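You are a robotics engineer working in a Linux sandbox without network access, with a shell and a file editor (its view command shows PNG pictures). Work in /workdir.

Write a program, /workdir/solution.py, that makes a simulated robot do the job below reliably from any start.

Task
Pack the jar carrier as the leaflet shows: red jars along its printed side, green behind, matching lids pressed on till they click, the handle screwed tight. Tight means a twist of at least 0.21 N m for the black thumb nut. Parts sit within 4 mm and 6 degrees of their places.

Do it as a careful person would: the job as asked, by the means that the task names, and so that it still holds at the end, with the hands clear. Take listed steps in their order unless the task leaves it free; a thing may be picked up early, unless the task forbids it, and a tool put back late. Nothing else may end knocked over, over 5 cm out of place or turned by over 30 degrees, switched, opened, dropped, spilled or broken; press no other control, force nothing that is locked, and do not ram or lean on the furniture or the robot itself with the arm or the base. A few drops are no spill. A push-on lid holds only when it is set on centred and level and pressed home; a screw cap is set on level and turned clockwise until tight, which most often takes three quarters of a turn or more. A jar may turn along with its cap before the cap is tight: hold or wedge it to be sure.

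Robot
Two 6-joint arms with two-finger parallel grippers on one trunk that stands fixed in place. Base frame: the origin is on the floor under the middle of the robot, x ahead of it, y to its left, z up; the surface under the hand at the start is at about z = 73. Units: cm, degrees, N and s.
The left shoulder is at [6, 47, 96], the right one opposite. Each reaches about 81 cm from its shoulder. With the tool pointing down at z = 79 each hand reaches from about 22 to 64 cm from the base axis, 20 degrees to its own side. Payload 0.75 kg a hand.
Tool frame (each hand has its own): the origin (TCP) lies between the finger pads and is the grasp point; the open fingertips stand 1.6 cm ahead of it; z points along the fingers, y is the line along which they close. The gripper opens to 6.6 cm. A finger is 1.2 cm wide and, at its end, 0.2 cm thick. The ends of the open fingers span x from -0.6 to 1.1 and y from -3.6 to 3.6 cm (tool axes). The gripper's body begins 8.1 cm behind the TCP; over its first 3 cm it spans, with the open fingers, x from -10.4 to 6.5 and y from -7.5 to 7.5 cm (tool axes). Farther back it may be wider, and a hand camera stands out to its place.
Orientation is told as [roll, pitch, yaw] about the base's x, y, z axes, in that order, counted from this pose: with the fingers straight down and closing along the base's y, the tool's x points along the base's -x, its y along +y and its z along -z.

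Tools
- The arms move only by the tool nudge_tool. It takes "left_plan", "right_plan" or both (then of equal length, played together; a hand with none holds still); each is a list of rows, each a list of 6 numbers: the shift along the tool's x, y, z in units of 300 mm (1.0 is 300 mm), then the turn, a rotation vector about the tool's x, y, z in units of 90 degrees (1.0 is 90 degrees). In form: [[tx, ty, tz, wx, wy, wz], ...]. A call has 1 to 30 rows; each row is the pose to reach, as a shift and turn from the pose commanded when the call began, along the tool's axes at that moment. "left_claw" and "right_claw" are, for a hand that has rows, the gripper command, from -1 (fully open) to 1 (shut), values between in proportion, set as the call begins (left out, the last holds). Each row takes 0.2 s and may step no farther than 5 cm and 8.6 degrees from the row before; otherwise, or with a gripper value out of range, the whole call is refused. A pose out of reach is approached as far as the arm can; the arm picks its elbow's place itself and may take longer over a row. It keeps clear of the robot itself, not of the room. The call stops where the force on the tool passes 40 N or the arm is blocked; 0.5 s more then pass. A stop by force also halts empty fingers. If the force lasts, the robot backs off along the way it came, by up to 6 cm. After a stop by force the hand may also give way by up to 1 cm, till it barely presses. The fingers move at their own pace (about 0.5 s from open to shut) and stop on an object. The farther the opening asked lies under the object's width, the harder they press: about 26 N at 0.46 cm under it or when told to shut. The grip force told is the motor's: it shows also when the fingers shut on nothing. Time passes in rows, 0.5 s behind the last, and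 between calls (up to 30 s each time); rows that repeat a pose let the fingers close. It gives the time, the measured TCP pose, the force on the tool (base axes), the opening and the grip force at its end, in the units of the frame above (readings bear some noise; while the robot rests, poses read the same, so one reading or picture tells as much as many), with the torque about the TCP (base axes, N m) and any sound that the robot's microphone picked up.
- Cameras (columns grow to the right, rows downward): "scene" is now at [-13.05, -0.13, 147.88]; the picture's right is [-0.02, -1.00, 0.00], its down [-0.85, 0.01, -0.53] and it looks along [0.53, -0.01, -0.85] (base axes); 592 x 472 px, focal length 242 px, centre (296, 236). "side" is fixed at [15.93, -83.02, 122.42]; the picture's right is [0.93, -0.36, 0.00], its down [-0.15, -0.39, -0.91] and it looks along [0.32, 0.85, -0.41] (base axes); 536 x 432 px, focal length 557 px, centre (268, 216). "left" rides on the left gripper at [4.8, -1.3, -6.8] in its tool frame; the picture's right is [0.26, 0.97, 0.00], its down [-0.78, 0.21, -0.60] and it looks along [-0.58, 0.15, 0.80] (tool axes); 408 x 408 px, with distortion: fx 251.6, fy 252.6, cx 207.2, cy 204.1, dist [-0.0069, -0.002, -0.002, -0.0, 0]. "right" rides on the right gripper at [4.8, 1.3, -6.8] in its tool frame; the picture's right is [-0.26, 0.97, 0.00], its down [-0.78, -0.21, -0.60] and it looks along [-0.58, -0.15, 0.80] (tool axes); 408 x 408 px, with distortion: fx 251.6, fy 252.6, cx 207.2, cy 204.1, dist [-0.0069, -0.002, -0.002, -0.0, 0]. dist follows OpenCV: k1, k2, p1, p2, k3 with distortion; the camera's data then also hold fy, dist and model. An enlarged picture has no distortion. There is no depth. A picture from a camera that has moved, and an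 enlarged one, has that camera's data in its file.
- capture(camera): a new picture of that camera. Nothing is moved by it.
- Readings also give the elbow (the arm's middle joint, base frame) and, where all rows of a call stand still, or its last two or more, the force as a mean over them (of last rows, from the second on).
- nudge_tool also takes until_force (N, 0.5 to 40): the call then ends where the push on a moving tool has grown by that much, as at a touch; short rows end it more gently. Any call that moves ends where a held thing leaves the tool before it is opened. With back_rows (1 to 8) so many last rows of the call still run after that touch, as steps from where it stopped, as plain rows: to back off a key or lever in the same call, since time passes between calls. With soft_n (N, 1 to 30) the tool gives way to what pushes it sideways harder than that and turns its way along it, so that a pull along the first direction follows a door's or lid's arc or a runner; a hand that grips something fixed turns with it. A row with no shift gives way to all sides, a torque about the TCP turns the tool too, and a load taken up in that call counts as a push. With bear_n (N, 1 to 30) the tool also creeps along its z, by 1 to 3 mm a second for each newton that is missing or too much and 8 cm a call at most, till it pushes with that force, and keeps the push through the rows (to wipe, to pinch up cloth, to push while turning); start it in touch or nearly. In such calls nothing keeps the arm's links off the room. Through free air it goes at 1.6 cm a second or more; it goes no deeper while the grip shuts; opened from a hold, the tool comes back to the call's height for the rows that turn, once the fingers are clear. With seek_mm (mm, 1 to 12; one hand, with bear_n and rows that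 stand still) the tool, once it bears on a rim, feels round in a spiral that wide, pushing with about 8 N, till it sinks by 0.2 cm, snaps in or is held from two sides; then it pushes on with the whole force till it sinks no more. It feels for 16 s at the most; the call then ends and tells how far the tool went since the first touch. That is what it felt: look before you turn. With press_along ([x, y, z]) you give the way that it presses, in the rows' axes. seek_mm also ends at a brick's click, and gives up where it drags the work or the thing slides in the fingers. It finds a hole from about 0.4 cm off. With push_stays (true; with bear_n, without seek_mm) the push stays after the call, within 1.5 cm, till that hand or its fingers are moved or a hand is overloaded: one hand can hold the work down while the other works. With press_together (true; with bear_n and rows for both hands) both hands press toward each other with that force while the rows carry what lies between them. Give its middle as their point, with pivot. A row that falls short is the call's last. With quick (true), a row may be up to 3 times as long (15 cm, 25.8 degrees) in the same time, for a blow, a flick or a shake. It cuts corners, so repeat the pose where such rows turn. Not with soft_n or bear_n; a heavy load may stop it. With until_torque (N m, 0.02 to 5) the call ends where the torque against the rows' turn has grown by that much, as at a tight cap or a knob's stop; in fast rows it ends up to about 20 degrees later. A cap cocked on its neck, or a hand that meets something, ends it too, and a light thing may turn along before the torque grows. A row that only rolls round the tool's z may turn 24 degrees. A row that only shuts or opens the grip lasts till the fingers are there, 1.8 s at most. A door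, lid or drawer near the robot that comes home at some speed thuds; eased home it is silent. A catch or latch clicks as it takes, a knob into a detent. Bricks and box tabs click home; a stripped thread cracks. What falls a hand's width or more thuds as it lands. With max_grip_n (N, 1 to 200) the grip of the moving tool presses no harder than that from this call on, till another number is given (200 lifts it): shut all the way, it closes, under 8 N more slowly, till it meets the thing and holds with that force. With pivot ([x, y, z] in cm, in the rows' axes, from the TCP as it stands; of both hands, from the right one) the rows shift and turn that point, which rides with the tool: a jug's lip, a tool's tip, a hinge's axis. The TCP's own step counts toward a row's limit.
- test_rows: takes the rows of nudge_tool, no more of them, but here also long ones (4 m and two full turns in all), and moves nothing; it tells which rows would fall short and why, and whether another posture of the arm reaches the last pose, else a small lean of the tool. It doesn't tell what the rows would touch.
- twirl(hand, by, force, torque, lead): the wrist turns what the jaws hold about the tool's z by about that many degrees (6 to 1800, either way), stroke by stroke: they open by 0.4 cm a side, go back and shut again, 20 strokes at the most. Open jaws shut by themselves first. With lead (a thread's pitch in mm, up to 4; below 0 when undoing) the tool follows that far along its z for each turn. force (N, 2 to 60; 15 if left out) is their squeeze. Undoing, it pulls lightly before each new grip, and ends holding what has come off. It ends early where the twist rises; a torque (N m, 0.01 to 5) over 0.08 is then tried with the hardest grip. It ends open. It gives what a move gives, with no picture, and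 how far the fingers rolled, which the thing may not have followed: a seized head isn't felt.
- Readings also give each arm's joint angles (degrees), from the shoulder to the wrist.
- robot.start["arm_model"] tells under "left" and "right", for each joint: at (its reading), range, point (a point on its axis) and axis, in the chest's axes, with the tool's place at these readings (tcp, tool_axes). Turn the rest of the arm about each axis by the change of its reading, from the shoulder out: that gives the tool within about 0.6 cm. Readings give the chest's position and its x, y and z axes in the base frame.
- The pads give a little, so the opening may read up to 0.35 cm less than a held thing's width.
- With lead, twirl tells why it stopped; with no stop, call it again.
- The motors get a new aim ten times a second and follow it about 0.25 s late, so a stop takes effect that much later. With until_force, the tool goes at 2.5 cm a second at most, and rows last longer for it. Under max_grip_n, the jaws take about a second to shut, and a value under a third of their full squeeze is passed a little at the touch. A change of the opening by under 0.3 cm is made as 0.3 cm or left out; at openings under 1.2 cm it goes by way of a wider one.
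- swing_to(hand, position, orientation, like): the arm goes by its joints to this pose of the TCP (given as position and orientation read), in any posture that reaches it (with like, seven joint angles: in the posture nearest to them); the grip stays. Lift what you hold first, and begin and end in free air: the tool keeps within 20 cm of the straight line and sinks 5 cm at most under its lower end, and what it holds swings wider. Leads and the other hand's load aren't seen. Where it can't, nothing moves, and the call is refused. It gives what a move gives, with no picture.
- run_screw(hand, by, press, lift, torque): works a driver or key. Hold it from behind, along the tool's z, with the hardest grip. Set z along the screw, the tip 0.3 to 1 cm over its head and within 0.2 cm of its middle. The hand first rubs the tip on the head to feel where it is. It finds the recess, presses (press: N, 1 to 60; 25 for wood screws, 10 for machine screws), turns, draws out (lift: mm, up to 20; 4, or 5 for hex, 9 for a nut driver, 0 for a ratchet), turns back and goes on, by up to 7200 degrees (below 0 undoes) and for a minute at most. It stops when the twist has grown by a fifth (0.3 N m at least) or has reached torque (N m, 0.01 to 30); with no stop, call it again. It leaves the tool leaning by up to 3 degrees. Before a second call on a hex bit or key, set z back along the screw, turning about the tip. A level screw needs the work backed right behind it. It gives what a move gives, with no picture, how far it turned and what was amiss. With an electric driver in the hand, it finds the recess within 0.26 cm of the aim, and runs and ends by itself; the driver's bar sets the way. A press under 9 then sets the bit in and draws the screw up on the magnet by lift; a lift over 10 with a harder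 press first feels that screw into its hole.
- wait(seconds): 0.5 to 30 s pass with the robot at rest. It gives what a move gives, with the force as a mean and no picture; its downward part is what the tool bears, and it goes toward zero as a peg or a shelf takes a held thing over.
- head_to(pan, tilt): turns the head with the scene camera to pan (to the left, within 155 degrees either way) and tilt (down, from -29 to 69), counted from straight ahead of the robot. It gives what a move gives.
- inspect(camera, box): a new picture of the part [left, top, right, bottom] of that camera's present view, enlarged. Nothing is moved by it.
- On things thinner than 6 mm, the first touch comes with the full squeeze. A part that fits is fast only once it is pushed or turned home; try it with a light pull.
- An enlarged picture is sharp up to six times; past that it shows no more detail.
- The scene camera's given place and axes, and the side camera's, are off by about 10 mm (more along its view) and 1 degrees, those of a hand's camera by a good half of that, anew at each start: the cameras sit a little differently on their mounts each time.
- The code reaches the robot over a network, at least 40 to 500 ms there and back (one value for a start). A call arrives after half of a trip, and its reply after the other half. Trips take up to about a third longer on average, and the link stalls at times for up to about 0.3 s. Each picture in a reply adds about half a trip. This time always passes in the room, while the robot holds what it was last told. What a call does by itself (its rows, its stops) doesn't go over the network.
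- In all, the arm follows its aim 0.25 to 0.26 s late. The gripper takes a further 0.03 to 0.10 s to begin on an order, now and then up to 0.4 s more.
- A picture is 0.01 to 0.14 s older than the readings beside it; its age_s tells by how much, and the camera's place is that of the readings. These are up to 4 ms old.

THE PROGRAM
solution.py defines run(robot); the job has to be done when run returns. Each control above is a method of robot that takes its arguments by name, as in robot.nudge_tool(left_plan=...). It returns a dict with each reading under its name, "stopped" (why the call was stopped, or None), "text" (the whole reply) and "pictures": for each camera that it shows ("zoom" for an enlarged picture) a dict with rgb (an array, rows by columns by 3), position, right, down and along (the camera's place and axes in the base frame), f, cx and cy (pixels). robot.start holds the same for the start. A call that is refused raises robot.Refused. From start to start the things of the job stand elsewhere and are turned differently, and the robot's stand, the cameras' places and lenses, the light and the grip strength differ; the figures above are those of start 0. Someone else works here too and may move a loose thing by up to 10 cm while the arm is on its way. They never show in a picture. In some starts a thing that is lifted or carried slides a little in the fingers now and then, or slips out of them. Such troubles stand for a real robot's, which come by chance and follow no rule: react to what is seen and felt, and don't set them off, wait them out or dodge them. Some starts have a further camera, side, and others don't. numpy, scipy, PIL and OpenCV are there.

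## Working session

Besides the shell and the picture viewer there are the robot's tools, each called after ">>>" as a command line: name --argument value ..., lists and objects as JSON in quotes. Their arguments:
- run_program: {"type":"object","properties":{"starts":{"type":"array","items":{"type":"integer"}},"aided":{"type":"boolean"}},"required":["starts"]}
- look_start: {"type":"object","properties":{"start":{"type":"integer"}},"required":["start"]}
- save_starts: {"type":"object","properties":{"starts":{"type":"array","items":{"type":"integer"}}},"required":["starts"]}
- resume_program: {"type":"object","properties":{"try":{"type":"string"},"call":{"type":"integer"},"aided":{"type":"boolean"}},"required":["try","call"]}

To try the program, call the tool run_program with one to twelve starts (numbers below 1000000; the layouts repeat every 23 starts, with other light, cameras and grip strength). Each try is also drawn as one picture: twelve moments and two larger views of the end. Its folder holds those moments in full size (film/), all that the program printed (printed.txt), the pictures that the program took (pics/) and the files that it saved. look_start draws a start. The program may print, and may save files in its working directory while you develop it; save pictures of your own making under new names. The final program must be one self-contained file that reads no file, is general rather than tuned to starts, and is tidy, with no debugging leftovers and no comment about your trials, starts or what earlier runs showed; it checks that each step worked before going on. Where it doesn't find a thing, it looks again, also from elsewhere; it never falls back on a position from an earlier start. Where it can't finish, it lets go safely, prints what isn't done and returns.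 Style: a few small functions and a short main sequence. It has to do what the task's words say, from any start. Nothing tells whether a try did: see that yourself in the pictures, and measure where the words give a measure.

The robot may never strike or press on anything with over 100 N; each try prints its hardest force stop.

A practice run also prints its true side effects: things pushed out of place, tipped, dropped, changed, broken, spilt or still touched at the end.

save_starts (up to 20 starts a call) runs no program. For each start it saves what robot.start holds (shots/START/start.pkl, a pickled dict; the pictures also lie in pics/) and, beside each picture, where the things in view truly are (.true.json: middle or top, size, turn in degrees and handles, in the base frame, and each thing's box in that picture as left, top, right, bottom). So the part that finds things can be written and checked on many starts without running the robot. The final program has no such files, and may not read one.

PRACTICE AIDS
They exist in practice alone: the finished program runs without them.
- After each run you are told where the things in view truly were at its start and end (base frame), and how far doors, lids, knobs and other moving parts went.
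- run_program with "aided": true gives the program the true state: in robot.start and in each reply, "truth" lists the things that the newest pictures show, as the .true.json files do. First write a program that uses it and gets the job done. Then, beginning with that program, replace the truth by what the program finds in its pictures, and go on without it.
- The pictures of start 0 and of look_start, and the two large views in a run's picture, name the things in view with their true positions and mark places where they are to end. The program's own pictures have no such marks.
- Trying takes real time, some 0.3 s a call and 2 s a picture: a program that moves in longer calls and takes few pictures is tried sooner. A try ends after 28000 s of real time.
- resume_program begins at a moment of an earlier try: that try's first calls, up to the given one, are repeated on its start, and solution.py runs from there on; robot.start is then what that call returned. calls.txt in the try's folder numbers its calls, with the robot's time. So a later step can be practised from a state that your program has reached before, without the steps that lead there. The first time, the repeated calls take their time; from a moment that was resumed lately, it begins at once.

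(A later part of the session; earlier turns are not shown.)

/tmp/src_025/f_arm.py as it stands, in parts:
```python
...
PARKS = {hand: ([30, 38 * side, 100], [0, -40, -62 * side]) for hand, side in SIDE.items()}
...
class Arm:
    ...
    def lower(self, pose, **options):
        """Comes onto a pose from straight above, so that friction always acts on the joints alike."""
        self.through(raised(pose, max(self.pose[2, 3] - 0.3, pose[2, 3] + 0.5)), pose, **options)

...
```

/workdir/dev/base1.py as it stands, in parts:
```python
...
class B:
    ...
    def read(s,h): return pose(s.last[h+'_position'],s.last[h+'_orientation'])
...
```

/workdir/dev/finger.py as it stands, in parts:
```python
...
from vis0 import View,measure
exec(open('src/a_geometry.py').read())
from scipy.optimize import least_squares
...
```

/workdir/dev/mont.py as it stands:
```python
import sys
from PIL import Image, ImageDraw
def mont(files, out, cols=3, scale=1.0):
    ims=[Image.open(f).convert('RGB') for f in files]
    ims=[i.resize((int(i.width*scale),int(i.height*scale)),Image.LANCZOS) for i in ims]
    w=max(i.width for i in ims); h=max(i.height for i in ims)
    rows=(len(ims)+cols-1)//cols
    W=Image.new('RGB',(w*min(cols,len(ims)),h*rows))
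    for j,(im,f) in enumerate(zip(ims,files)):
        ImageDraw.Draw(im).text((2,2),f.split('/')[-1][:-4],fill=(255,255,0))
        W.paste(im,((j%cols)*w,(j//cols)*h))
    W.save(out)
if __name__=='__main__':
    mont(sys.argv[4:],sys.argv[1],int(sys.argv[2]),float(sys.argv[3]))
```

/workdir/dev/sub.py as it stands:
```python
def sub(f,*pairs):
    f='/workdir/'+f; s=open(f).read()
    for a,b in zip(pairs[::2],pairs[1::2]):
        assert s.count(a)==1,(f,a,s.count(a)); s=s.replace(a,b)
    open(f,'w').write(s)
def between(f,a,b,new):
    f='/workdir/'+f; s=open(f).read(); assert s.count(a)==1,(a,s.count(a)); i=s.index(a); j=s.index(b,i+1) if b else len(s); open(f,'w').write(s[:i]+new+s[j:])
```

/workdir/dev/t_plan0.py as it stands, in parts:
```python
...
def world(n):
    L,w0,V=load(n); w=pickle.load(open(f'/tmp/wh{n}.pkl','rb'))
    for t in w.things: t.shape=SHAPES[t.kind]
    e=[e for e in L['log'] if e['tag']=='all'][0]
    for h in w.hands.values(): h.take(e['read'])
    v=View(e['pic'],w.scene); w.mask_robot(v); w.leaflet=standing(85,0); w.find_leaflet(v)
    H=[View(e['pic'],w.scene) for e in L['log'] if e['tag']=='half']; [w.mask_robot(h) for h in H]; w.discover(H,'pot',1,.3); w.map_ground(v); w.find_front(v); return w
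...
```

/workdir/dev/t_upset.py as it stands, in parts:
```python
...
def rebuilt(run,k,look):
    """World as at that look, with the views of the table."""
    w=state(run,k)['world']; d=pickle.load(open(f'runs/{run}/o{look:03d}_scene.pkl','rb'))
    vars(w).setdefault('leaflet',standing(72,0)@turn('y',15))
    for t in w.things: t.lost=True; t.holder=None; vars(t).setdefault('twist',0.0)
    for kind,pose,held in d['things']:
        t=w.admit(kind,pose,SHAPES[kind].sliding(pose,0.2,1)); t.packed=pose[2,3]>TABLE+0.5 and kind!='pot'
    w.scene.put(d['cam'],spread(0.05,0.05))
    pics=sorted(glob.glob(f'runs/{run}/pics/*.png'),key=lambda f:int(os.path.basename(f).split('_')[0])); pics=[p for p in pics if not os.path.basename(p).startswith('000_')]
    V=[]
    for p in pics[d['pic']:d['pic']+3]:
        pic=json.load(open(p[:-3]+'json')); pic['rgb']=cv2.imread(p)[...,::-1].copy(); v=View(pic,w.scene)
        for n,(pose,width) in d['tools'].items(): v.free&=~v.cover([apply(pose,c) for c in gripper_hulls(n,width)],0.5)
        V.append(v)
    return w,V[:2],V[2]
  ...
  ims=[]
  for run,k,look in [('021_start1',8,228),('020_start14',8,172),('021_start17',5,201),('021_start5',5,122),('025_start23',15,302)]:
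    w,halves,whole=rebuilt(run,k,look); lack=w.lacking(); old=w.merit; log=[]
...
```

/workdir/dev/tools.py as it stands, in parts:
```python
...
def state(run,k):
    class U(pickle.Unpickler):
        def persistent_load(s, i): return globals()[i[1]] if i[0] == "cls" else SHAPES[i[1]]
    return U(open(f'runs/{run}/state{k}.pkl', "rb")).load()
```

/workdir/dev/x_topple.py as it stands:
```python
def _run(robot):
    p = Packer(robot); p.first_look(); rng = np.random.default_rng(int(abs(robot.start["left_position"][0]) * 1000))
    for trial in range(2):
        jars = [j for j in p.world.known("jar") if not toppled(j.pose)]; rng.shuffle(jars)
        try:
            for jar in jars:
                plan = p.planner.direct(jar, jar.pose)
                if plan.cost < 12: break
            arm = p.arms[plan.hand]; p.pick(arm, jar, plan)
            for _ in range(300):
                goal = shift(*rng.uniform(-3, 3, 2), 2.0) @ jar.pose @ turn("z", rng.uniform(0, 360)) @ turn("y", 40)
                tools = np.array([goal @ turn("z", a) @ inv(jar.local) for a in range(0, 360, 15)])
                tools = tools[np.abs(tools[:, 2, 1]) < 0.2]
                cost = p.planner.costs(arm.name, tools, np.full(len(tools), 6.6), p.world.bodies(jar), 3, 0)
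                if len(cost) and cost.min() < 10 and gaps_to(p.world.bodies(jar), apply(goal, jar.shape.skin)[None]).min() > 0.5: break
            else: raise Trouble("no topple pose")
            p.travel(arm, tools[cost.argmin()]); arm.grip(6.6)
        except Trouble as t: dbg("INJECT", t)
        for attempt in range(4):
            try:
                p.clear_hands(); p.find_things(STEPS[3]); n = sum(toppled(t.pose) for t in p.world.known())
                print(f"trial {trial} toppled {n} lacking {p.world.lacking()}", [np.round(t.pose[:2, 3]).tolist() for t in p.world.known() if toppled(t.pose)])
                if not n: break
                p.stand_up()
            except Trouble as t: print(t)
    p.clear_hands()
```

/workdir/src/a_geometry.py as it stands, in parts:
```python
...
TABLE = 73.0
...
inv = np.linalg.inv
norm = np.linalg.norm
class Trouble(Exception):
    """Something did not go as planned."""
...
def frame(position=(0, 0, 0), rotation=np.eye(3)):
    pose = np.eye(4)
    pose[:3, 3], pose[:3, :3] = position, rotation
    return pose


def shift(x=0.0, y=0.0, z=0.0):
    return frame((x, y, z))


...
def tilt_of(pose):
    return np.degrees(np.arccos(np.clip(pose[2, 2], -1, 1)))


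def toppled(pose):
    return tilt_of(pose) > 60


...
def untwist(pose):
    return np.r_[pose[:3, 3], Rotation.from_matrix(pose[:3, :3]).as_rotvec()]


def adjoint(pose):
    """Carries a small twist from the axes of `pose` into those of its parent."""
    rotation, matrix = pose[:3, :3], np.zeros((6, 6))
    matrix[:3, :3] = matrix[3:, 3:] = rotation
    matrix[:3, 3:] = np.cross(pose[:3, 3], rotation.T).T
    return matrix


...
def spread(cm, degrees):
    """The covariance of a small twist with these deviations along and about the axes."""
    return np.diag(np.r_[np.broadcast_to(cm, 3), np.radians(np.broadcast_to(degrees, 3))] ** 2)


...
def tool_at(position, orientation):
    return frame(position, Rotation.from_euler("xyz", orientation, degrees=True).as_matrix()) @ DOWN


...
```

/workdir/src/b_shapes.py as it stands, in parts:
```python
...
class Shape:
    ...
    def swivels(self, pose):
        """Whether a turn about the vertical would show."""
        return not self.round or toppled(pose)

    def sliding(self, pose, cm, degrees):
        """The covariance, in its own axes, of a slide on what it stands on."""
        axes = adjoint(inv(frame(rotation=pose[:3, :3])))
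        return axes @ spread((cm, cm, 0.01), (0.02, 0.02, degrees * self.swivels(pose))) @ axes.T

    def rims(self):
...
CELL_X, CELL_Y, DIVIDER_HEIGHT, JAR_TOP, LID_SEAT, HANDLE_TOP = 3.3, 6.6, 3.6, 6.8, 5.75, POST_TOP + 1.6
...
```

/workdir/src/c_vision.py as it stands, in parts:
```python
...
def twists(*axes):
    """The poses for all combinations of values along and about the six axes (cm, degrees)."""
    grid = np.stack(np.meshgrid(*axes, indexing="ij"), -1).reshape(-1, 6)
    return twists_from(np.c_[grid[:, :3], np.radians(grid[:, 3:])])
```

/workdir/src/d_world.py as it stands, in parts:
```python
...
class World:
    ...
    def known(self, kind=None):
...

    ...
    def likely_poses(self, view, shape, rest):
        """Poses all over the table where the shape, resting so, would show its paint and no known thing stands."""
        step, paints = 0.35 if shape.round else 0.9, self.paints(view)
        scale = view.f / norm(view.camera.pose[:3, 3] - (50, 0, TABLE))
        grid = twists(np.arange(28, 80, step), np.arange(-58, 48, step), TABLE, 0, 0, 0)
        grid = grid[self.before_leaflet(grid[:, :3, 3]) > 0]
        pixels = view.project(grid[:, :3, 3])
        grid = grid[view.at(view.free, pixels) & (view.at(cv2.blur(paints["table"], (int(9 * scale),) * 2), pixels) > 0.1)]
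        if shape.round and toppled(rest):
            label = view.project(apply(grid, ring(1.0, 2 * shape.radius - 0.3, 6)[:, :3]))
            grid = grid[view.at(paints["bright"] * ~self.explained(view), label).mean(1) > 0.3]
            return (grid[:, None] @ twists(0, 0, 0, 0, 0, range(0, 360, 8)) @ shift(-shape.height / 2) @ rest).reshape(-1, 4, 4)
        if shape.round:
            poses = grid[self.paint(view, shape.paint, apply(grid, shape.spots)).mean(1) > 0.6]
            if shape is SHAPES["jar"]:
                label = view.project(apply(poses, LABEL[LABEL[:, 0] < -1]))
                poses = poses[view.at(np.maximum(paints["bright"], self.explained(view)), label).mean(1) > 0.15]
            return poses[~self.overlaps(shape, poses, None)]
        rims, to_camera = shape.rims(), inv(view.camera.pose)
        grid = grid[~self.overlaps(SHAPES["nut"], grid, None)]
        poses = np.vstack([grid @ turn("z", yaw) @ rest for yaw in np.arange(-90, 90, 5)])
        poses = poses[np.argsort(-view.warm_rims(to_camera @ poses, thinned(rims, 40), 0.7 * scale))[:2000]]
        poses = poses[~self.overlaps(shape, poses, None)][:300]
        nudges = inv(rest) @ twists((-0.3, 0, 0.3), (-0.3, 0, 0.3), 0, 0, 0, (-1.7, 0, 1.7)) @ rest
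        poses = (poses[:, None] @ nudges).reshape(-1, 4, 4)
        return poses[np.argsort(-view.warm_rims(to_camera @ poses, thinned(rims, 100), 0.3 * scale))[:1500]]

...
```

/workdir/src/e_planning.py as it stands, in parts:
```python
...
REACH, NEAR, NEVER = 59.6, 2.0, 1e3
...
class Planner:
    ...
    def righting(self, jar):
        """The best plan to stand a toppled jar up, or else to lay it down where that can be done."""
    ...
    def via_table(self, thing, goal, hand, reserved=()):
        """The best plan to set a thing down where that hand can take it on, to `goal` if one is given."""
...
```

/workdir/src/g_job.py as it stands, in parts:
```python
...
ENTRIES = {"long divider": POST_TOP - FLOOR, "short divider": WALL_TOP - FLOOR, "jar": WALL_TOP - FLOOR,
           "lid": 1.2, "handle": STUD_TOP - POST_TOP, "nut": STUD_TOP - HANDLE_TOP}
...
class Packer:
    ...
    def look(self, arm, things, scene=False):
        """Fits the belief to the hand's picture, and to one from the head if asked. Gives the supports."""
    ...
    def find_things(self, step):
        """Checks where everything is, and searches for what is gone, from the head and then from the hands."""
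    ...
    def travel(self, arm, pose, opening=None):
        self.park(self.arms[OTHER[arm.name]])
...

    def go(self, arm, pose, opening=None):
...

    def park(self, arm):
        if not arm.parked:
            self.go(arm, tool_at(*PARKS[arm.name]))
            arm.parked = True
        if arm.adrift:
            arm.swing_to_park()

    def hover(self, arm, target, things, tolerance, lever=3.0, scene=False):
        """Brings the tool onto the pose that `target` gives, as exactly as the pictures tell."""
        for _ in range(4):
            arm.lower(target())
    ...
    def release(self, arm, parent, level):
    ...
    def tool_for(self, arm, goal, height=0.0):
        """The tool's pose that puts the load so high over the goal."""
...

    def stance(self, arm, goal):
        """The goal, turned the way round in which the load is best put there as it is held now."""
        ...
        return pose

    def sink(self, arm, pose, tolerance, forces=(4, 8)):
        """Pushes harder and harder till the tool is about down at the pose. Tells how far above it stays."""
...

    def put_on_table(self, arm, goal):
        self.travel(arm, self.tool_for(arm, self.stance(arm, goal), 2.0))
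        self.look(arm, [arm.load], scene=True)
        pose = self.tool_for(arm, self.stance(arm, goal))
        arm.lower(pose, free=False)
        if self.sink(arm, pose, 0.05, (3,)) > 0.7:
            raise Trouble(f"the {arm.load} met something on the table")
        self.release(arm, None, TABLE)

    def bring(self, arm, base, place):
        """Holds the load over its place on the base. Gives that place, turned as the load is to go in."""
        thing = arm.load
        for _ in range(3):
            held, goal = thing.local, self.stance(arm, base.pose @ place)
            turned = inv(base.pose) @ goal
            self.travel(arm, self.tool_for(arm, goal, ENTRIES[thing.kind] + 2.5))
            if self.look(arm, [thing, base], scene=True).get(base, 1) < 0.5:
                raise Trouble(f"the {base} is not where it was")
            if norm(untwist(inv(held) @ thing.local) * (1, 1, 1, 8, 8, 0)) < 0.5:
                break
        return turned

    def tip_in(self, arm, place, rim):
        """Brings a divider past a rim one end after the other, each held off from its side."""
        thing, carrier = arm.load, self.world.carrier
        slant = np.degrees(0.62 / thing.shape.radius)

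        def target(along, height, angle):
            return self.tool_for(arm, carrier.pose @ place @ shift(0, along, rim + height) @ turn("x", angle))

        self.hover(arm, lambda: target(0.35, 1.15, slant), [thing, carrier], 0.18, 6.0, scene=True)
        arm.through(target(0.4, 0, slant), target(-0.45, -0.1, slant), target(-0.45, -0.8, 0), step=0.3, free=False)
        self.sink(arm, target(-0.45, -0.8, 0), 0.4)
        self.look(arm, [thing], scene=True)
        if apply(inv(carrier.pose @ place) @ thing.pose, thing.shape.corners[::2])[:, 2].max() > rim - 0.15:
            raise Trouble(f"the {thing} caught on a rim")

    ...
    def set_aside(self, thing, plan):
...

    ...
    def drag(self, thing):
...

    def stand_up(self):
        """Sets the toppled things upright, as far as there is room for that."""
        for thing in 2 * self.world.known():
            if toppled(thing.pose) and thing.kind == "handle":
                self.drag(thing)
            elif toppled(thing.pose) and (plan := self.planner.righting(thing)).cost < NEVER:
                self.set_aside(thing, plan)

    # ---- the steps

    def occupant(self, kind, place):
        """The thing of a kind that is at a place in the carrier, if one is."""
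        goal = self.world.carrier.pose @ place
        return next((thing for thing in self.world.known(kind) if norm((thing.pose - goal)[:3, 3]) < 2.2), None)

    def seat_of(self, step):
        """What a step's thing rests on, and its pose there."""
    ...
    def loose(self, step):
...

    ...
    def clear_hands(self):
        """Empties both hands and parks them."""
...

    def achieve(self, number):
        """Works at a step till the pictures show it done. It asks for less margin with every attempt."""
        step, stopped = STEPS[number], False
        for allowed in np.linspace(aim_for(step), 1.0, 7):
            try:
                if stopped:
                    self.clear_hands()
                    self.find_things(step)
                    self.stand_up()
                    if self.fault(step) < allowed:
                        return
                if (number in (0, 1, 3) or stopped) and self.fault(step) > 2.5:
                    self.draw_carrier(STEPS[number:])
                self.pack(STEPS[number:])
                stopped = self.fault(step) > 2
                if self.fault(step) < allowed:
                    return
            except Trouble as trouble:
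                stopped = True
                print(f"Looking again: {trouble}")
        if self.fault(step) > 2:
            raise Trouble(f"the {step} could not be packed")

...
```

>>> run_program --starts '[0,3,7,9,12,16]' --aided true

```text
start 0: the program ran to its end; ended at 222 s after 121 calls; force stops 0; side effects: none; picture: runs/026_start0/film.png
truly, at the start (base frame, cm): jar carrier middle [54.0, -1.0, 80.5], turned -90.0 degrees; long divider middle [46.9, -26.4, 75.4], turned -88.0 degrees; short divider middle [39.9, -26.6, 75.4], turned -88.0 degrees; short divider middle [43.4, -26.5, 75.4], turned -88.0 degrees; smooth paste jar middle [39.7, 14.7, 76.4], turned 81.0 degrees; smooth paste jar middle [49.1, 17.3, 76.4], turned -91.0 degrees; smooth paste jar middle [61.2, 15.3, 76.4], turned -95.0 degrees; crunchy paste jar middle [41.9, 25.0, 76.4], turned -94.0 degrees; crunchy paste jar middle [51.5, 25.4, 76.4], turned -117.0 degrees; crunchy paste jar middle [61.7, 23.0, 76.4], turned 5.0 degrees; carrier handle middle [55.6, 31.7, 73.8], turned -1.0 degrees; red jar lid middle [53.4, -17.6, 73.7], turned -77.0 degrees; red jar lid middle [40.8, -14.7, 73.7], turned -100.0 degrees; red jar lid middle [53.7, -35.2, 73.7], turned -87.0 degrees; green jar lid middle [61.6, -17.0, 73.7], turned -95.0 degrees; green jar lid middle [54.3, -27.2, 73.7], turned -90.0 degrees
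truly, at the end (base frame, cm): jar carrier middle [54.0, -1.0, 80.5], turned -90.0 degrees; long divider middle [46.9, -26.4, 75.4], turned -88.0 degrees; short divider middle [39.9, -26.6, 75.4], turned -88.0 degrees; short divider middle [43.4, -26.5, 75.4], turned -88.0 degrees; smooth paste jar middle [39.7, 14.7, 76.4], turned 81.0 degrees; smooth paste jar middle [49.1, 16.8, 76.4], turned -90.0 degrees; smooth paste jar middle [61.2, 15.3, 76.4], turned -95.0 degrees; crunchy paste jar middle [41.9, 25.0, 76.4], turned -94.0 degrees; crunchy paste jar middle [35.2, 5.9, 76.4], turned -96.0 degrees; crunchy paste jar middle [34.3, 27.1, 76.4], turned 89.0 degrees; carrier handle middle [55.6, 31.7, 73.8], turned -1.0 degrees; red jar lid middle [53.4, -17.6, 73.7], turned -77.0 degrees; red jar lid middle [40.8, -14.7, 73.7], turned -100.0 degrees; red jar lid middle [53.7, -35.2, 73.7], turned -87.0 degrees; green jar lid middle [61.6, -17.0, 73.7], turned -95.0 degrees; green jar lid middle [54.3, -27.2, 73.7], turned -90.0 degrees
trial 0 toppled 1 lacking [] [[49.0, 26.0]]
trial 0 toppled 0 lacking [] []
trial 1 toppled 1 lacking [] [[59.0, 24.0]]
trial 1 toppled 0 lacking [] []
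calls 121 sim 221.9 real 323

start 3: the program ran to its end; ended at 107 s after 56 calls; force stops 0; side effects: none; picture: runs/026_start3/film.png
truly, at the start (base frame, cm): jar carrier middle [56.4, -6.3, 80.5], turned -93.0 degrees; long divider middle [43.7, -33.0, 75.4], turned -85.0 degrees; short divider middle [36.8, -33.6, 75.4], turned -85.0 degrees; short divider middle [40.3, -33.3, 75.4], turned -85.0 degrees; smooth paste jar middle [40.4, 11.9, 76.4], turned -96.0 degrees; smooth paste jar middle [41.1, 2.2, 76.4], turned 90.0 degrees; smooth paste jar middle [50.0, 10.5, 76.4], turned -105.0 degrees; crunchy paste jar middle [45.9, 19.4, 76.4], turned -95.0 degrees; crunchy paste jar middle [59.2, 11.0, 76.4], turned -58.0 degrees; crunchy paste jar middle [70.5, 19.0, 76.4], turned -98.0 degrees; carrier handle middle [48.0, 25.2, 73.8], turned 0.0 degrees; red jar lid middle [55.1, -22.9, 73.7], turned -76.0 degrees; red jar lid middle [50.7, -31.6, 73.7], turned -93.0 degrees; red jar lid middle [53.5, -39.1, 73.7], turned -88.0 degrees; green jar lid middle [62.5, -23.3, 73.7], turned -90.0 degrees; green jar lid middle [58.1, -31.2, 73.7], turned -97.0 degrees
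truly, at the end (base frame, cm): jar carrier middle [56.4, -6.3, 80.5], turned -93.0 degrees; long divider middle [43.7, -33.0, 75.4], turned -85.0 degrees; short divider middle [36.8, -33.6, 75.4], turned -85.0 degrees; short divider middle [40.3, -33.3, 75.4], turned -85.0 degrees; smooth paste jar middle [36.3, 15.2, 76.4], turned -149.0 degrees; smooth paste jar middle [41.1, 2.2, 76.4], turned 90.0 degrees; smooth paste jar middle [50.0, 10.5, 76.4], turned -105.0 degrees; crunchy paste jar middle [45.9, 19.4, 76.4], turned -95.0 degrees; crunchy paste jar middle [62.2, 16.4, 76.4], turned -60.0 degrees; crunchy paste jar middle [70.5, 19.0, 76.4], turned -98.0 degrees; carrier handle middle [48.0, 25.2, 73.8], turned 0.0 degrees; red jar lid middle [55.1, -22.9, 73.7], turned -76.0 degrees; red jar lid middle [50.7, -31.6, 73.7], turned -93.0 degrees; red jar lid middle [53.5, -39.1, 73.7], turned -88.0 degrees; green jar lid middle [62.5, -23.3, 73.7], turned -90.0 degrees; green jar lid middle [58.1, -31.2, 73.7], turned -97.0 degrees
trial 0 toppled 0 lacking [] []
trial 1 toppled 1 lacking [] [[37.0, 15.0]]
trial 1 toppled 0 lacking [] []
calls 56 sim 106.5 real 185

start 7: the program ran to its end; ended at 126 s after 57 calls; force stops 0; side effects: none; picture: runs/026_start7/film.png
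truly, at the start (base frame, cm): jar carrier middle [57.1, -2.3, 80.5], turned -88.0 degrees; long divider middle [45.4, -25.5, 75.4], turned -64.0 degrees; short divider middle [39.1, -28.7, 75.4], turned -64.0 degrees; short divider middle [42.2, -27.1, 75.4], turned -64.0 degrees; smooth paste jar middle [41.1, 16.0, 76.4], turned 0.0 degrees; smooth paste jar middle [51.7, 15.1, 76.4], turned -59.0 degrees; smooth paste jar middle [60.2, 14.6, 76.4], turned 16.0 degrees; crunchy paste jar middle [37.0, 23.1, 76.4], turned -78.0 degrees; crunchy paste jar middle [47.9, 25.6, 76.4], turned -75.0 degrees; crunchy paste jar middle [57.5, 25.3, 76.4], turned -118.0 degrees; carrier handle middle [53.0, 31.5, 73.8], turned 0.0 degrees; red jar lid middle [54.0, -18.3, 73.7], turned -90.0 degrees; red jar lid middle [54.0, -26.6, 73.7], turned -90.0 degrees; red jar lid middle [54.2, -36.6, 73.7], turned -88.0 degrees; green jar lid middle [62.5, -18.3, 73.7], turned -90.0 degrees; green jar lid middle [69.7, -28.7, 73.7], turned -98.0 degrees
truly, at the end (base frame, cm): jar carrier middle [57.1, -2.3, 80.5], turned -88.0 degrees; long divider middle [45.4, -25.5, 75.4], turned -64.0 degrees; short divider middle [39.1, -28.7, 75.4], turned -64.0 degrees; short divider middle [42.2, -27.1, 75.4], turned -64.0 degrees; smooth paste jar middle [41.1, 16.0, 76.4], turned 0.0 degrees; smooth paste jar middle [51.7, 15.1, 76.4], turned -59.0 degrees; smooth paste jar middle [60.2, 14.6, 76.4], turned 16.0 degrees; crunchy paste jar middle [40.1, -2.6, 76.4], turned -98.0 degrees; crunchy paste jar middle [47.9, 25.6, 76.4], turned -75.0 degrees; crunchy paste jar middle [57.5, 25.3, 76.4], turned -118.0 degrees; carrier handle middle [53.0, 31.5, 73.8], turned 0.0 degrees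; red jar lid middle [54.0, -18.3, 73.7], turned -90.0 degrees; red jar lid middle [54.0, -26.6, 73.7], turned -90.0 degrees; red jar lid middle [54.2, -36.6, 73.7], turned -88.0 degrees; green jar lid middle [62.5, -18.3, 73.7], turned -90.0 degrees; green jar lid middle [69.7, -28.7, 73.7], turned -98.0 degrees
trial 0 toppled 1 lacking [] [[37.0, 23.0]]
the green jar met something on the table
the hand met something
the hand met something
the hand met something
the hand met something
the hand met something
the hand met something
the hand met something
<run_path>.Trouble: the hand met something
calls 57 sim 126.1 real 190

start 9: the program ran to its end; ended at 189 s after 75 calls; force stops 0; side effects: none; picture: runs/026_start9/film.png
truly, at the start (base frame, cm): jar carrier middle [52.0, 5.2, 80.5], turned -90.0 degrees; long divider middle [42.6, -22.9, 75.4], turned -98.0 degrees; short divider middle [35.6, -21.9, 75.4], turned -98.0 degrees; short divider middle [39.1, -22.4, 75.4], turned -98.0 degrees; smooth paste jar middle [38.3, 22.0, 76.4], turned -118.0 degrees; smooth paste jar middle [53.6, 21.5, 76.4], turned -80.0 degrees; smooth paste jar middle [60.8, 20.8, 76.4], turned -92.0 degrees; crunchy paste jar middle [43.9, 30.7, 76.4], turned -104.0 degrees; crunchy paste jar middle [52.8, 30.9, 76.4], turned -97.0 degrees; crunchy paste jar middle [63.1, 29.1, 76.4], turned -94.0 degrees; carrier handle middle [53.0, 36.5, 73.8], turned 0.0 degrees; red jar lid middle [50.5, -12.6, 73.7], turned -76.0 degrees; red jar lid middle [55.6, -21.1, 73.7], turned -90.0 degrees; red jar lid middle [51.6, -31.6, 73.7], turned -69.0 degrees; green jar lid middle [61.7, -12.7, 73.7], turned -110.0 degrees; green jar lid middle [62.5,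 -21.4, 73.7], turned -91.0 degrees
truly, at the end (base frame, cm): jar carrier middle [52.0, 5.2, 80.5], turned -90.0 degrees; long divider middle [42.6, -22.9, 75.4], turned -98.0 degrees; short divider middle [35.6, -21.9, 75.4], turned -98.0 degrees; short divider middle [39.1, -22.4, 75.4], turned -98.0 degrees; smooth paste jar middle [36.4, 25.1, 76.4], turned -151.0 degrees; smooth paste jar middle [53.6, 21.5, 76.4], turned -80.0 degrees; smooth paste jar middle [65.4, 23.2, 75.5], turned -35.0 degrees; crunchy paste jar middle [43.9, 30.7, 76.4], turned -104.0 degrees; crunchy paste jar middle [52.8, 30.9, 76.4], turned -97.0 degrees; crunchy paste jar middle [63.2, 29.4, 76.4], turned -93.0 degrees; carrier handle middle [53.0, 36.5, 73.8], turned 0.0 degrees; red jar lid middle [50.5, -12.6, 73.7], turned -76.0 degrees; red jar lid middle [55.6, -21.1, 73.7], turned -90.0 degrees; red jar lid middle [51.6, -31.6, 73.7], turned -69.0 degrees; green jar lid middle [61.7, -12.7, 73.7], turned -110.0 degrees; green jar lid middle [62.5, -21.4, 73.7], turned -91.0 degrees
trial 0 toppled 1 lacking [] [[63.0, 20.0]]
trial 0 toppled 1 lacking [] [[63.0, 20.0]]
trial 0 toppled 1 lacking [] [[63.0, 20.0]]
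trial 0 toppled 1 lacking [] [[63.0, 20.0]]
trial 1 toppled 2 lacking [] [[39.0, 21.0], [63.0, 20.0]]
trial 1 toppled 1 lacking [] [[63.0, 20.0]]
trial 1 toppled 1 lacking [] [[63.0, 20.0]]
trial 1 toppled 1 lacking [] [[63.0, 20.0]]
calls 75 sim 168.8 real 303

start 12: the program ran to its end; ended at 236 s after 89 calls; force stops 0; side effects: none; picture: runs/026_start12/film.png
truly, at the start (base frame, cm): jar carrier middle [51.9, 2.9, 80.5], turned -88.0 degrees; long divider middle [44.0, -22.9, 75.4], turned -107.0 degrees; short divider middle [37.3, -20.9, 75.4], turned -107.0 degrees; short divider middle [40.7, -21.9, 75.4], turned -107.0 degrees; smooth paste jar middle [45.3, 21.0, 76.4], turned -85.0 degrees; smooth paste jar middle [53.1, 19.8, 76.4], turned -80.0 degrees; smooth paste jar middle [61.0, 21.4, 76.4], turned -82.0 degrees; crunchy paste jar middle [38.7, 29.1, 76.4], turned -95.0 degrees; crunchy paste jar middle [49.6, 30.4, 76.4], turned -78.0 degrees; crunchy paste jar middle [68.1, 30.7, 76.4], turned -86.0 degrees; carrier handle middle [54.8, 36.4, 73.8], turned -1.0 degrees; red jar lid middle [55.2, -13.8, 73.7], turned -86.0 degrees; red jar lid middle [51.5, -21.8, 73.7], turned -97.0 degrees; red jar lid middle [53.6, -30.7, 73.7], turned 137.0 degrees; green jar lid middle [64.0, -13.2, 73.7], turned -83.0 degrees; green jar lid middle [64.4, -21.2, 73.7], turned -83.0 degrees
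truly, at the end (base frame, cm): jar carrier middle [51.9, 2.9, 80.5], turned -88.0 degrees; long divider middle [44.0, -22.9, 75.4], turned -107.0 degrees; short divider middle [37.3, -20.9, 75.4], turned -107.0 degrees; short divider middle [40.7, -21.9, 75.4], turned -107.0 degrees; smooth paste jar middle [45.3, 21.0, 76.4], turned -85.0 degrees; smooth paste jar middle [35.4, 16.6, 76.4], turned 79.0 degrees; smooth paste jar middle [61.0, 21.4, 76.4], turned -82.0 degrees; crunchy paste jar middle [38.7, 29.1, 76.4], turned -95.0 degrees; crunchy paste jar middle [53.2, 33.4, 76.5], turned 15.0 degrees; crunchy paste jar middle [68.1, 30.7, 76.4], turned -86.0 degrees; carrier handle middle [54.8, 36.4, 73.8], turned -1.0 degrees; red jar lid middle [55.2, -13.8, 73.7], turned -86.0 degrees; red jar lid middle [51.5, -21.8, 73.7], turned -97.0 degrees; red jar lid middle [53.6, -30.7, 73.7], turned 137.0 degrees; green jar lid middle [64.0, -13.2, 73.7], turned -83.0 degrees; green jar lid middle [64.4, -21.2, 73.7], turned -83.0 degrees
trial 0 toppled 1 lacking [] [[54.0, 23.0]]
trial 0 toppled 0 lacking [] []
trial 1 toppled 0 lacking ['jar'] []
calls 89 sim 236.0 real 315

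start 16: the program ran to its end; ended at 220 s after 93 calls; force stops 0; side effects: pc crunchy0 on the floor; picture: runs/026_start16/film.png
truly, at the start (base frame, cm): jar carrier middle [50.6, -1.4, 80.5], turned -82.0 degrees; long divider middle [44.3, -25.0, 75.4], turned -108.0 degrees; short divider middle [37.7, -22.8, 75.4], turned -108.0 degrees; short divider middle [41.0, -23.9, 75.4], turned -108.0 degrees; smooth paste jar middle [41.3, 16.9, 76.4], turned -103.0 degrees; smooth paste jar middle [53.7, 15.2, 76.4], turned -86.0 degrees; smooth paste jar middle [63.6, 8.3, 76.4], turned -93.0 degrees; crunchy paste jar middle [42.7, 24.9, 76.4], turned -89.0 degrees; crunchy paste jar middle [50.9, 24.7, 76.4], turned 89.0 degrees; crunchy paste jar middle [58.2, 22.5, 76.4], turned -94.0 degrees; carrier handle middle [53.3, 31.5, 73.8], turned -2.0 degrees; red jar lid middle [53.7, -19.8, 73.7], turned -89.0 degrees; red jar lid middle [54.2, -27.2, 73.7], turned -86.0 degrees; red jar lid middle [55.6, -34.3, 73.7], turned 2.0 degrees; green jar lid middle [61.6, -19.0, 73.7], turned 68.0 degrees; green jar lid middle [63.6, -26.9, 73.7], turned -95.0 degrees
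truly, at the end (base frame, cm): jar carrier middle [50.6, -1.4, 80.5], turned -82.0 degrees; long divider middle [44.3, -25.0, 75.4], turned -108.0 degrees; short divider middle [37.7, -22.8, 75.4], turned -108.0 degrees; short divider middle [41.0, -23.9, 75.4], turned -108.0 degrees; smooth paste jar middle [41.3, 16.9, 76.4], turned -103.0 degrees; smooth paste jar middle [35.8, 9.7, 76.4], turned 11.0 degrees; smooth paste jar middle [63.6, 8.3, 76.4], turned -93.0 degrees; crunchy paste jar middle [27.1, 34.2, 2.5], turned 61.0 degrees; crunchy paste jar middle [50.8, 25.1, 76.4], turned 88.0 degrees; crunchy paste jar middle [58.2, 22.5, 76.4], turned -93.0 degrees; carrier handle middle [53.3, 31.6, 73.8], turned -3.0 degrees; red jar lid middle [53.7, -19.8, 73.7], turned -89.0 degrees; red jar lid middle [54.2, -27.2, 73.7], turned -86.0 degrees; red jar lid middle [55.6, -34.3, 73.7], turned 2.0 degrees; green jar lid middle [61.6, -19.0, 73.7], turned 68.0 degrees; green jar lid middle [63.6, -26.9, 73.7], turned -95.0 degrees
trial 0 toppled 1 lacking [] [[53.0, 15.0]]
trial 0 toppled 0 lacking [] []
trial 1 toppled 0 lacking ['jar'] []
calls 93 sim 219.8 real 283
```

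```bash
cd /workdir && awk '$1>=22' runs/026_start7/log.txt | cut -c1-210 | head -50; python3 dev/mont.py /tmp/m.png 3 0.55 runs/026_start7/film/*11*.png $(ls runs/026_start7/o*scene.jpg | tail -1) $(ls runs/026_start12/o*scene.jpg | tail -1)
```

```text
  24   54.9   look#7 scene mean 0.93 n20 red jar 0.90 d[-0.   -0.   -0.01]; red jar 0.94 d[ 0.01 -0.01 -0.  ]; green jar 0.89 d[-0.02 -0.   -0.  ] 
  24   54.9   look#8 scene mean 0.94 n21 green jar 0.99 d[-0.  0. -0.]; red jar 0.90 d[ 0.  0. -0.]; red jar 0.95 d[ 0.  0. -0.] 
  24   54.9 SURVEY lacking []
  24   54.9 PRINT trial 0 toppled 1 lacking [] [[37.0, 23.0]]
  24   54.9 STAND_UP
  24   54.9 SET_ASIDE green jar
  24   54.9 PICK green jar left at [37.3  23.49] cost 0.7 lean 48 tcp [-0.24  0.    5.14]
  25   68.8  move l [11] to [33.31 20.26 83.4 ] lean 42 err [-0.51  0.05 -0.77] 0.9 dq [-0.44  0.95  0.16 -0.64 -0.21 -0.41] F [0.3, 2.5, 0.9] w 6.59
  26   68.8   look#9 scene mean 0.95 n2 green jar -1.00 d[-0. -0.  0.] 
  27   68.8   look#10 left mean 0.93 n3 green jar 0.93 d[-0.15  0.06 -0.15] 
  28   72.7  move l [1, 5] to [33.31 20.38 80.  ] lean 42 err [-0.06  0.33 -0.3 ] 0.9 dq [ 0.25  0.33  0.16 -0.36  0.    0.53] F [-1.0, 1.0, 0.7] w 6.59
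  29   72.7   look#11 left mean 0.91 n3 green jar 0.91 d[ 0.    0.05 -0.04] 
  30   75.5  move l [2, 2] to [33.32 20.41 80.  ] lean 42 err [ 0.07 -0.28  0.21] 0.4 dq [-0.09 -0.11 -0.44 -0.11  0.18  0.09] F [-0.7, 1.8, 0.9] w 6.59
  31   75.5   look#12 left mean 0.93 n3 green jar 0.92 d[ 0.03 -0.02  0.01] 
  32   77.8  move l [1, 2] to [33.34 20.41 80.  ] lean 42 err [-0.01 -0.23 -0.08] 0.1 dq [-0.16  0.39 -0.58 -0.21  0.26  0.1 ] F [0.2, -0.6, 1.2] w 6.59
  33   77.8   look#13 left mean 0.95 n3 green jar 0.93 d[-0.02  0.02 -0.01] 
  34   80.2  move l [2, 2] to [33.33 20.43 80.  ] lean 42 err [0.06 0.02 0.04] 0.1 dq [ 0.12 -0.11  0.05  0.03 -0.11  0.07] F [0.3, -0.1, 0.7] w 6.59
  35   80.2   look#14 left mean 0.93 n3 green jar 0.92 d[ 0.01 -0.   -0.  ] 
  36   83.7  move l [1, 8] to [33.34 20.43 75.74] lean 42 err [-0.19  0.24 -0.04] 0.5 dq [ 0.08 -0.31  0.6  -0.32 -0.37  0.06] F [-0.3, 1.2, 1.6] w 6.59
  37   85.6  grip l (0,) w 4.86 f 33.2 F [-1.1, 3.0, 1.8]
  37   85.6 PUT_ON_TABLE [39. -1. 73.]
  39   94.0  move l [5, 21, 3] to [38.83 -0.9  80.13] lean 48 err [0.17 0.05 0.01] 0.2 dq [ 0.18  0.06 -0.17 -0.27 -0.01  0.26] F [-0.5, 1.9, -0.4] w 4.86
  40   94.0   look#15 scene mean 0.93 n7 green jar -1.00 d[-0.01 -0.    0.01] tilt 0.0 
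  41   94.0   look#16 left mean 0.90 n4 green jar 0.91 d[-0.    0.09 -0.12] tilt 1.0 
  42  101.6    TEXT nudge_tool left hand out of reach, approached as far as the arm can: row 26 (row 26: joint 4, 6 at its end (1 is at the shoulder); short by 0.2 cm and 3.0 degrees)
  43  102.9    TEXT nudge_tool left hand out of reach, approached as far as the arm can: row 3 (row 3: joint 4, 6 at its end (1 is at the shoulder); short by 0.3 cm and 3.0 degrees)
  43  102.9  move l [55, 3] to [39.   -0.91 78.25] lean 48 err [ 0.64 -1.96  1.71] 34.7 dq [ -11.17   -4.37    5.04  249.32  -29.63 -281.32] F [-2.2, 3.2, 0.0] w 4.86
  44  104.2  press l 3 err [ 0.54 -1.98  1.49] 34.1 dq [ -11.18   -4.13    5.06  253.6   -29.5  -284.94] F [-4.1, -0.1, 0.4] T [-0.08, 0.06, 0.15] w 4.86
  44  104.2 PRINT the green jar met something on the table
  44  104.2 CLEAR_HANDS
  44  104.2 PUT_BACK
  44  104.2 PUT_ON_TABLE [37.31 23.69 75.5 ]
  45  105.7    TEXT nudge_tool left hand out of reach, approached as far as the arm can: row 1 (row 1: the arm can't take that pose from this posture; short by 1.0 cm and 6.0 degrees)
  46  106.6    TEXT nudge_tool left hand out of reach, approached as far as the arm can: row 1 (row 1: the arm can't take that pose from this posture; short by 0.7 cm and 0.0 degrees)
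  46  106.6 PUT_ANYWHERE
  46  106.6 PUT_ON_TABLE [43.  2. 73.]
  47  107.8    TEXT nudge_tool left hand out of reach, approached as far as the arm can: row 1 (row 1: the arm can't take that pose from this posture; short by 1.7 cm and 7.0 degrees)
  48  109.4  grip l (5.86,) w 5.86 f 0.0 F [-2.1, 2.2, 2.1]
  49  110.5    TEXT nudge_tool left hand out of reach, approached as far as the arm can: row 1 (row 1: the arm can't take that pose from this posture; short by 1.1 cm and 7.0 degrees)
  49  110.5 PRINT the hand met something
  49  110.5 CLEAR_HANDS
  50  114.2 PRINT the hand met something
  50  114.2 CLEAR_HANDS
  51  115.3 PRINT the hand met something
  51  115.3 PICK green jar left at [47.81 25.76] cost 0.0 lean 0 tcp [0.15 0.   5.6 ]
  52  118.0    TEXT nudge_tool left hand out of reach, approached as far as the arm can: row 8 (row 8: joint 4 at its end (1 is at the shoulder); short by 1.1 cm and 4.0 degrees)
  52  118.0 INJECT the hand met something
  52  118.0 CLEAR_HANDS
  53  120.7 PRINT the hand met something
  53  120.7 CLEAR_HANDS
```

View /tmp/m.png

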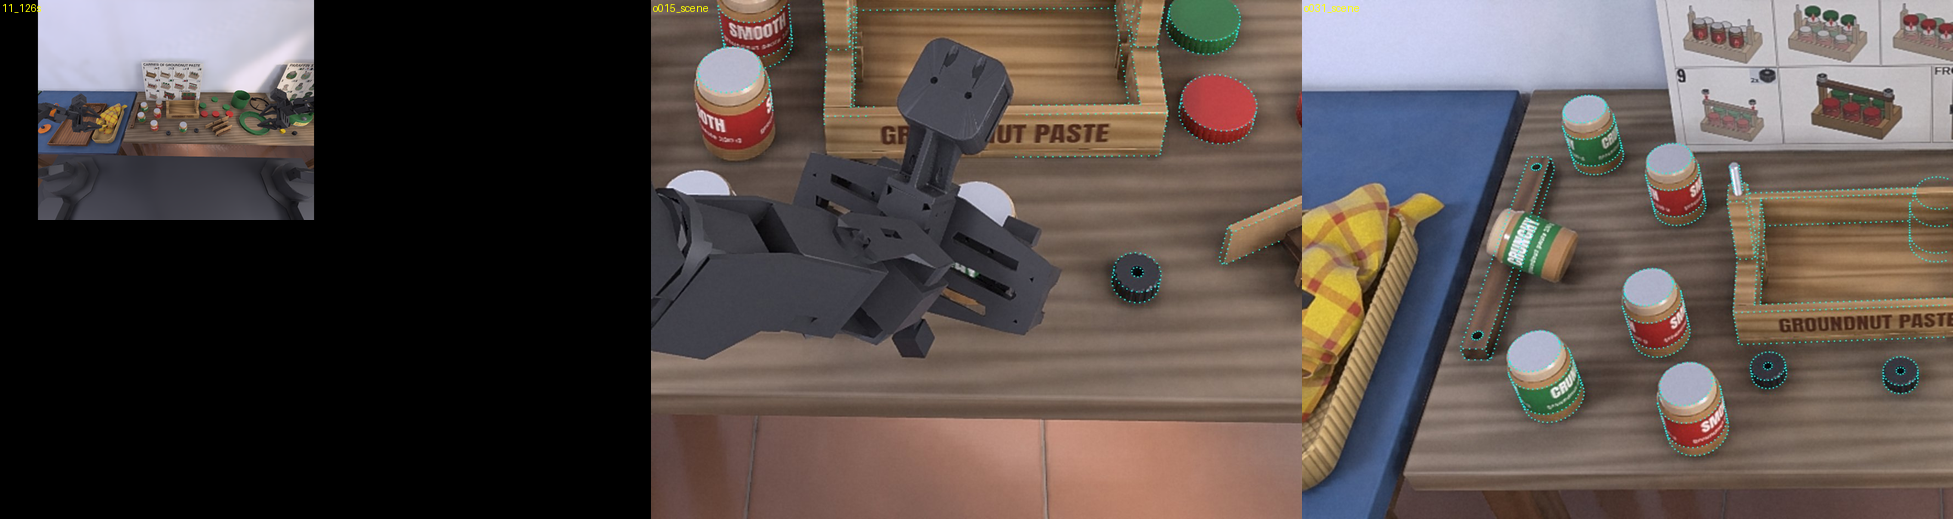

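```bash
cd /workdir && export OMP_NUM_THREADS=1 OPENBLAS_NUM_THREADS=1 && cat > /tmp/e1.py <<'EOF'
exec(open('dev/sub.py').read())
between('src/g_job.py', '    def put_on_table(self, arm, goal):', '    def tip_in(', '''    def bring(self, arm, base, place):
        """Holds the load over its place on the base, or on the table. Gives that place, turned as the load is to go in."""
        thing = arm.load
        for _ in range(3):
            held, origin = thing.local, base.pose if base else np.eye(4)
            goal = self.stance(arm, origin @ place)
            self.travel(arm, self.tool_for(arm, goal, ENTRIES[thing.kind] + 2.5 if base else 2.0))
            if self.look(arm, [thing, base] if base else [thing], scene=True).get(base, 1) < 0.5:
                raise Trouble(f"the {base} is not where it was")
            if norm(untwist(inv(held) @ thing.local) * (1, 1, 1, 8, 8, 0)) < (0.5 if base else 1.0):
                break
        return inv(origin) @ goal

    def put_on_table(self, arm, goal):
        pose = self.tool_for(arm, self.bring(arm, None, goal))
        arm.lower(pose, free=False)
        if self.sink(arm, pose, 0.05, (3,)) > 0.7:
            raise Trouble(f"the {arm.load} met something on the table")
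        self.release(arm, None, TABLE)

''')
sub('src/g_job.py', '''        if not arm.parked:
            self.go(arm, tool_at(*PARKS[arm.name]))
            arm.parked = True
        if arm.adrift:
''', '''        try:
            if not arm.parked:
                self.go(arm, tool_at(*PARKS[arm.name]))
                arm.parked = True
        except Trouble:
            if arm.pose[2, 3] < TABLE + 18:
                raise
        if arm.adrift or not arm.parked:
''')
between('src/g_job.py', '    def stand_up(self):', '    # ---- the steps', '''    def stand_up(self, thing, needed):
        """Makes one move toward setting a toppled thing upright. If it is needed now, a jar in its way is moved."""
        if thing.kind == "handle":
            return self.drag(thing)
        plan = self.planner.righting(thing)
        others = [jar for jar in self.world.known("jar") if not jar.packed and not toppled(jar.pose)]
        if plan.cost < NEVER:
            self.set_aside(thing, plan)
        elif needed and others:
            nearest = min(others, key=lambda jar: norm((jar.pose - thing.pose @ shift(0, 0, JAR_TOP / 2))[:2, 3]))
            self.set_aside(nearest, self.planner.via_table(nearest, None, "left"))

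''')
sub('src/g_job.py', '''                    self.clear_hands()
                    self.find_things(step)
                    self.stand_up()
''', '''                    self.recover(step)
''',
'''    def achieve(self, number):''', '''    def recover(self, step):
        self.clear_hands()
        self.find_things(step)
        for thing in 3 * self.world.known():
            if toppled(thing.pose):
                self.stand_up(thing, thing.kind == step.kind and thing.colour == step.colour and not self.loose(step))

    def achieve(self, number):''')
sub('src/b_shapes.py', '''        """The covariance, in its own axes, of a slide on what it stands on."""
        axes = adjoint(inv(frame(rotation=pose[:3, :3])))
        return axes @ spread((cm, cm, 0.01), (0.02, 0.02, degrees * self.swivels(pose))) @ axes.T
''', '''        """The covariance, in its own axes, of a slide on what it stands on. A round thing that lies may rock, too."""
        axes, rocks = adjoint(inv(frame(rotation=pose[:3, :3]))), self.round and toppled(pose)
        rise, tilt = (0.15, min(degrees, 4)) if rocks else (0.01, 0.02)
        return axes @ spread((cm, cm, rise), (tilt, tilt, degrees * self.swivels(pose))) @ axes.T
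''')
sub('src/d_world.py', '''            return (grid[:, None] @ twists(0, 0, 0, 0, 0, range(0, 360, 8)) @ shift(-shape.height / 2) @ rest).reshape(-1, 4, 4)
''', '''            poses = (twists(0, 0, 0, 0, 0, range(0, 360, 8)) @ shift(-shape.height / 2) @ rest)[:, None]
            return (grid[:, None, None] @ poses @ twists(0, 0, 0, 0, (0, -18), 0)).reshape(-1, 4, 4)
''')
sub('src/a_geometry.py', 'tilt_of(pose) > 60', 'tilt_of(pose) > 50')
sub('dev/x_topple.py', '                p.stand_up()', '                for t in 3 * p.world.known():\n                    if toppled(t.pose): p.stand_up(t, True)')
sub('dev/t_upset.py', "[('021_start1',8,228),", "[('026_start12',0,30),('021_start1',8,228),", "w=state(run,k)['world'];", "w=state(run if k else '025_start35',k)['world'];")
EOF
python3 /tmp/e1.py; grep -n "look#2[6-9]\|look#3[01]\|SURVEY" runs/026_start12/log.txt | cut -c1-80 | head
```

```text
2:   7    7.0 SURVEY lacking []
22:  26   73.2 SURVEY lacking []
69:  61  152.9 SURVEY lacking []
74:  64  159.7   look#26 left mean 0.90 n5  
76:  66  163.5   look#27 left mean 0.89 n4 green jar 0.85 d[ 0.   -0.03 -0.01] 
86:  77  190.2   look#28 scene mean 0.94 n20 red jar 0.94 d[ 0. -0.  0.]; green 
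87:  77  190.2   look#29 scene mean 0.94 n20 red jar 0.94 d[-0. -0.  0.]; green 
88:  77  190.2 SURVEY lacking ['jar']
89:  77  190.2   look#30 scene mean 0.91 n21 green jar 0.36 d[-0.  0. -0.] LOW g
90:  77  190.2   look#31 scene mean 0.91 n21 green jar 0.34 d[ 0. -0.  0.] LOW g
```

```bash
cd /workdir && export OMP_NUM_THREADS=1 OPENBLAS_NUM_THREADS=1 && sed -i "s/('026_start12',0,30)/('026_start12',0,29)/" dev/t_upset.py && python3 dev/t_upset.py 2>&1 | awk '/^[0-9]/{n=0} {n++} n<=4 || /plan/'; ls runs/026_start12/o*left.jpg | tail -2;  python3 dev/mont.py /tmp/m2.png 4 0.5 $(ls runs/026_start12/o*t.jpg | tail -8 | awk 'NR%2==0'); python3 -c "
import cv2,numpy as np
a=cv2.imread('/tmp/m.png');b=cv2.imread('/tmp/m2.png'); a=cv2.resize(a,(b.shape[1],int(a.shape[0]*b.shape[1]/a.shape[1])));cv2.imwrite('/tmp/m.png',np.vstack([a,b]))"
```

```text
026_start12 ['jar'] [] 3.9s
     0.91 0.91 True [51.8, 30.6] 71 78
     0.63 0.66 True [52.0, 31.1] 88 64
     0.25 0.41 True [73.3, -50.7] 0 28
   green jar support 0.92 plan 3.9 left lean 17 at [52.7 35.2 77.5] tilt 71 j [ -7. -37.  73. -20.  57. -74.] lean 54 at [34.7  6.1 78.1] tilt 0 j [ -70.  -40.   99.   98.   42. -141.] 3.4s
021_start1 ['jar'] [] 5.4s
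     0.93 0.93 True [62.1, 16.7] 91 -116
     0.32 0.42 True [62.9, 15.8] 0 -125
     0.31 0.37 True [62.3, 17.9] 0 -103
   red jar support 0.93 plan 9.3 left lean 15 at [60.3 13.3 76. ] tilt 91 j [-33. -14.  29.   3.  59. -97.] lean 0 at [55.5 21.  76.1] tilt 90 j [-28. -23.  45.   0.  67. -28.] 2.7s
020_start14 ['jar'] [] 5.7s
     0.89 0.89 True [60.5, 12.9] 90 -103
     0.69 0.69 True [60.5, 13.5] 77 -113
     0.67 0.67 True [58.6, 6.6] 93 67
   red jar support 0.9 plan 12.5 left lean 21 at [59.5  9.3 76.1] tilt 90 j [-32. -12.  26. -11.  57.  77.] lean 15 at [46.4 23.  76.1] tilt 90 j [-34. -44.  91.  16.  32. -47.] 3.2s
021_start17 ['jar'] [] 4.7s
     0.81 0.81 True [35.2, 22.0] 93 -79
     0.69 0.69 True [36.3, 15.3] 93 98
     0.33 0.37 True [63.5, -22.9] 0 -155
   green jar support 0.84 plan 16.8 left lean 33 at [35.8 17.5 75.7] tilt 93 j [-60. -40.  92.  43.  53. -14.] lean 12 at [44.1 25.  76. ] tilt 90 j [-27. -37.  76.  -6.  62. -24.] 3.5s
021_start5 ['jar'] [] 5.9s
     0.91 0.91 True [43.7, 35.6] 90 6
     0.72 0.72 True [50.2, 36.2] 89 -174
     0.71 0.71 True [48.3, 36.0] 74 -168
   green jar support 0.93 plan 3.4 left lean 36 at [48.7 36.  75.9] tilt 90 j [-10. -19.  47.  -9.  97. -14.] lean 54 at [39.7 19.  78.1] tilt 0 j [ -58.  -45.  113.  104.   45. -153.] 3.4s
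025_start23 ['handle'] [] 3.9s
     0.86 0.86 False [54.7, 34.1] 90 -89
     0.86 0.86 False [54.6, 34.1] 90 -89
     0.84 0.84 False [54.6, 34.1] 90 -89
   handle support 0.92 plan 18.1 left lean 0 at [54.8 29.9 76.9] tilt 90 j [-19. -32.  63.  -0.  59. -20.] lean 0 at [54.8 27.3 76.9] tilt 90 j [-22. -30.  59.  -0.  61. -23.] 0.4s
runs/026_start12/o036_left.jpg
runs/026_start12/o037_left.jpg
```

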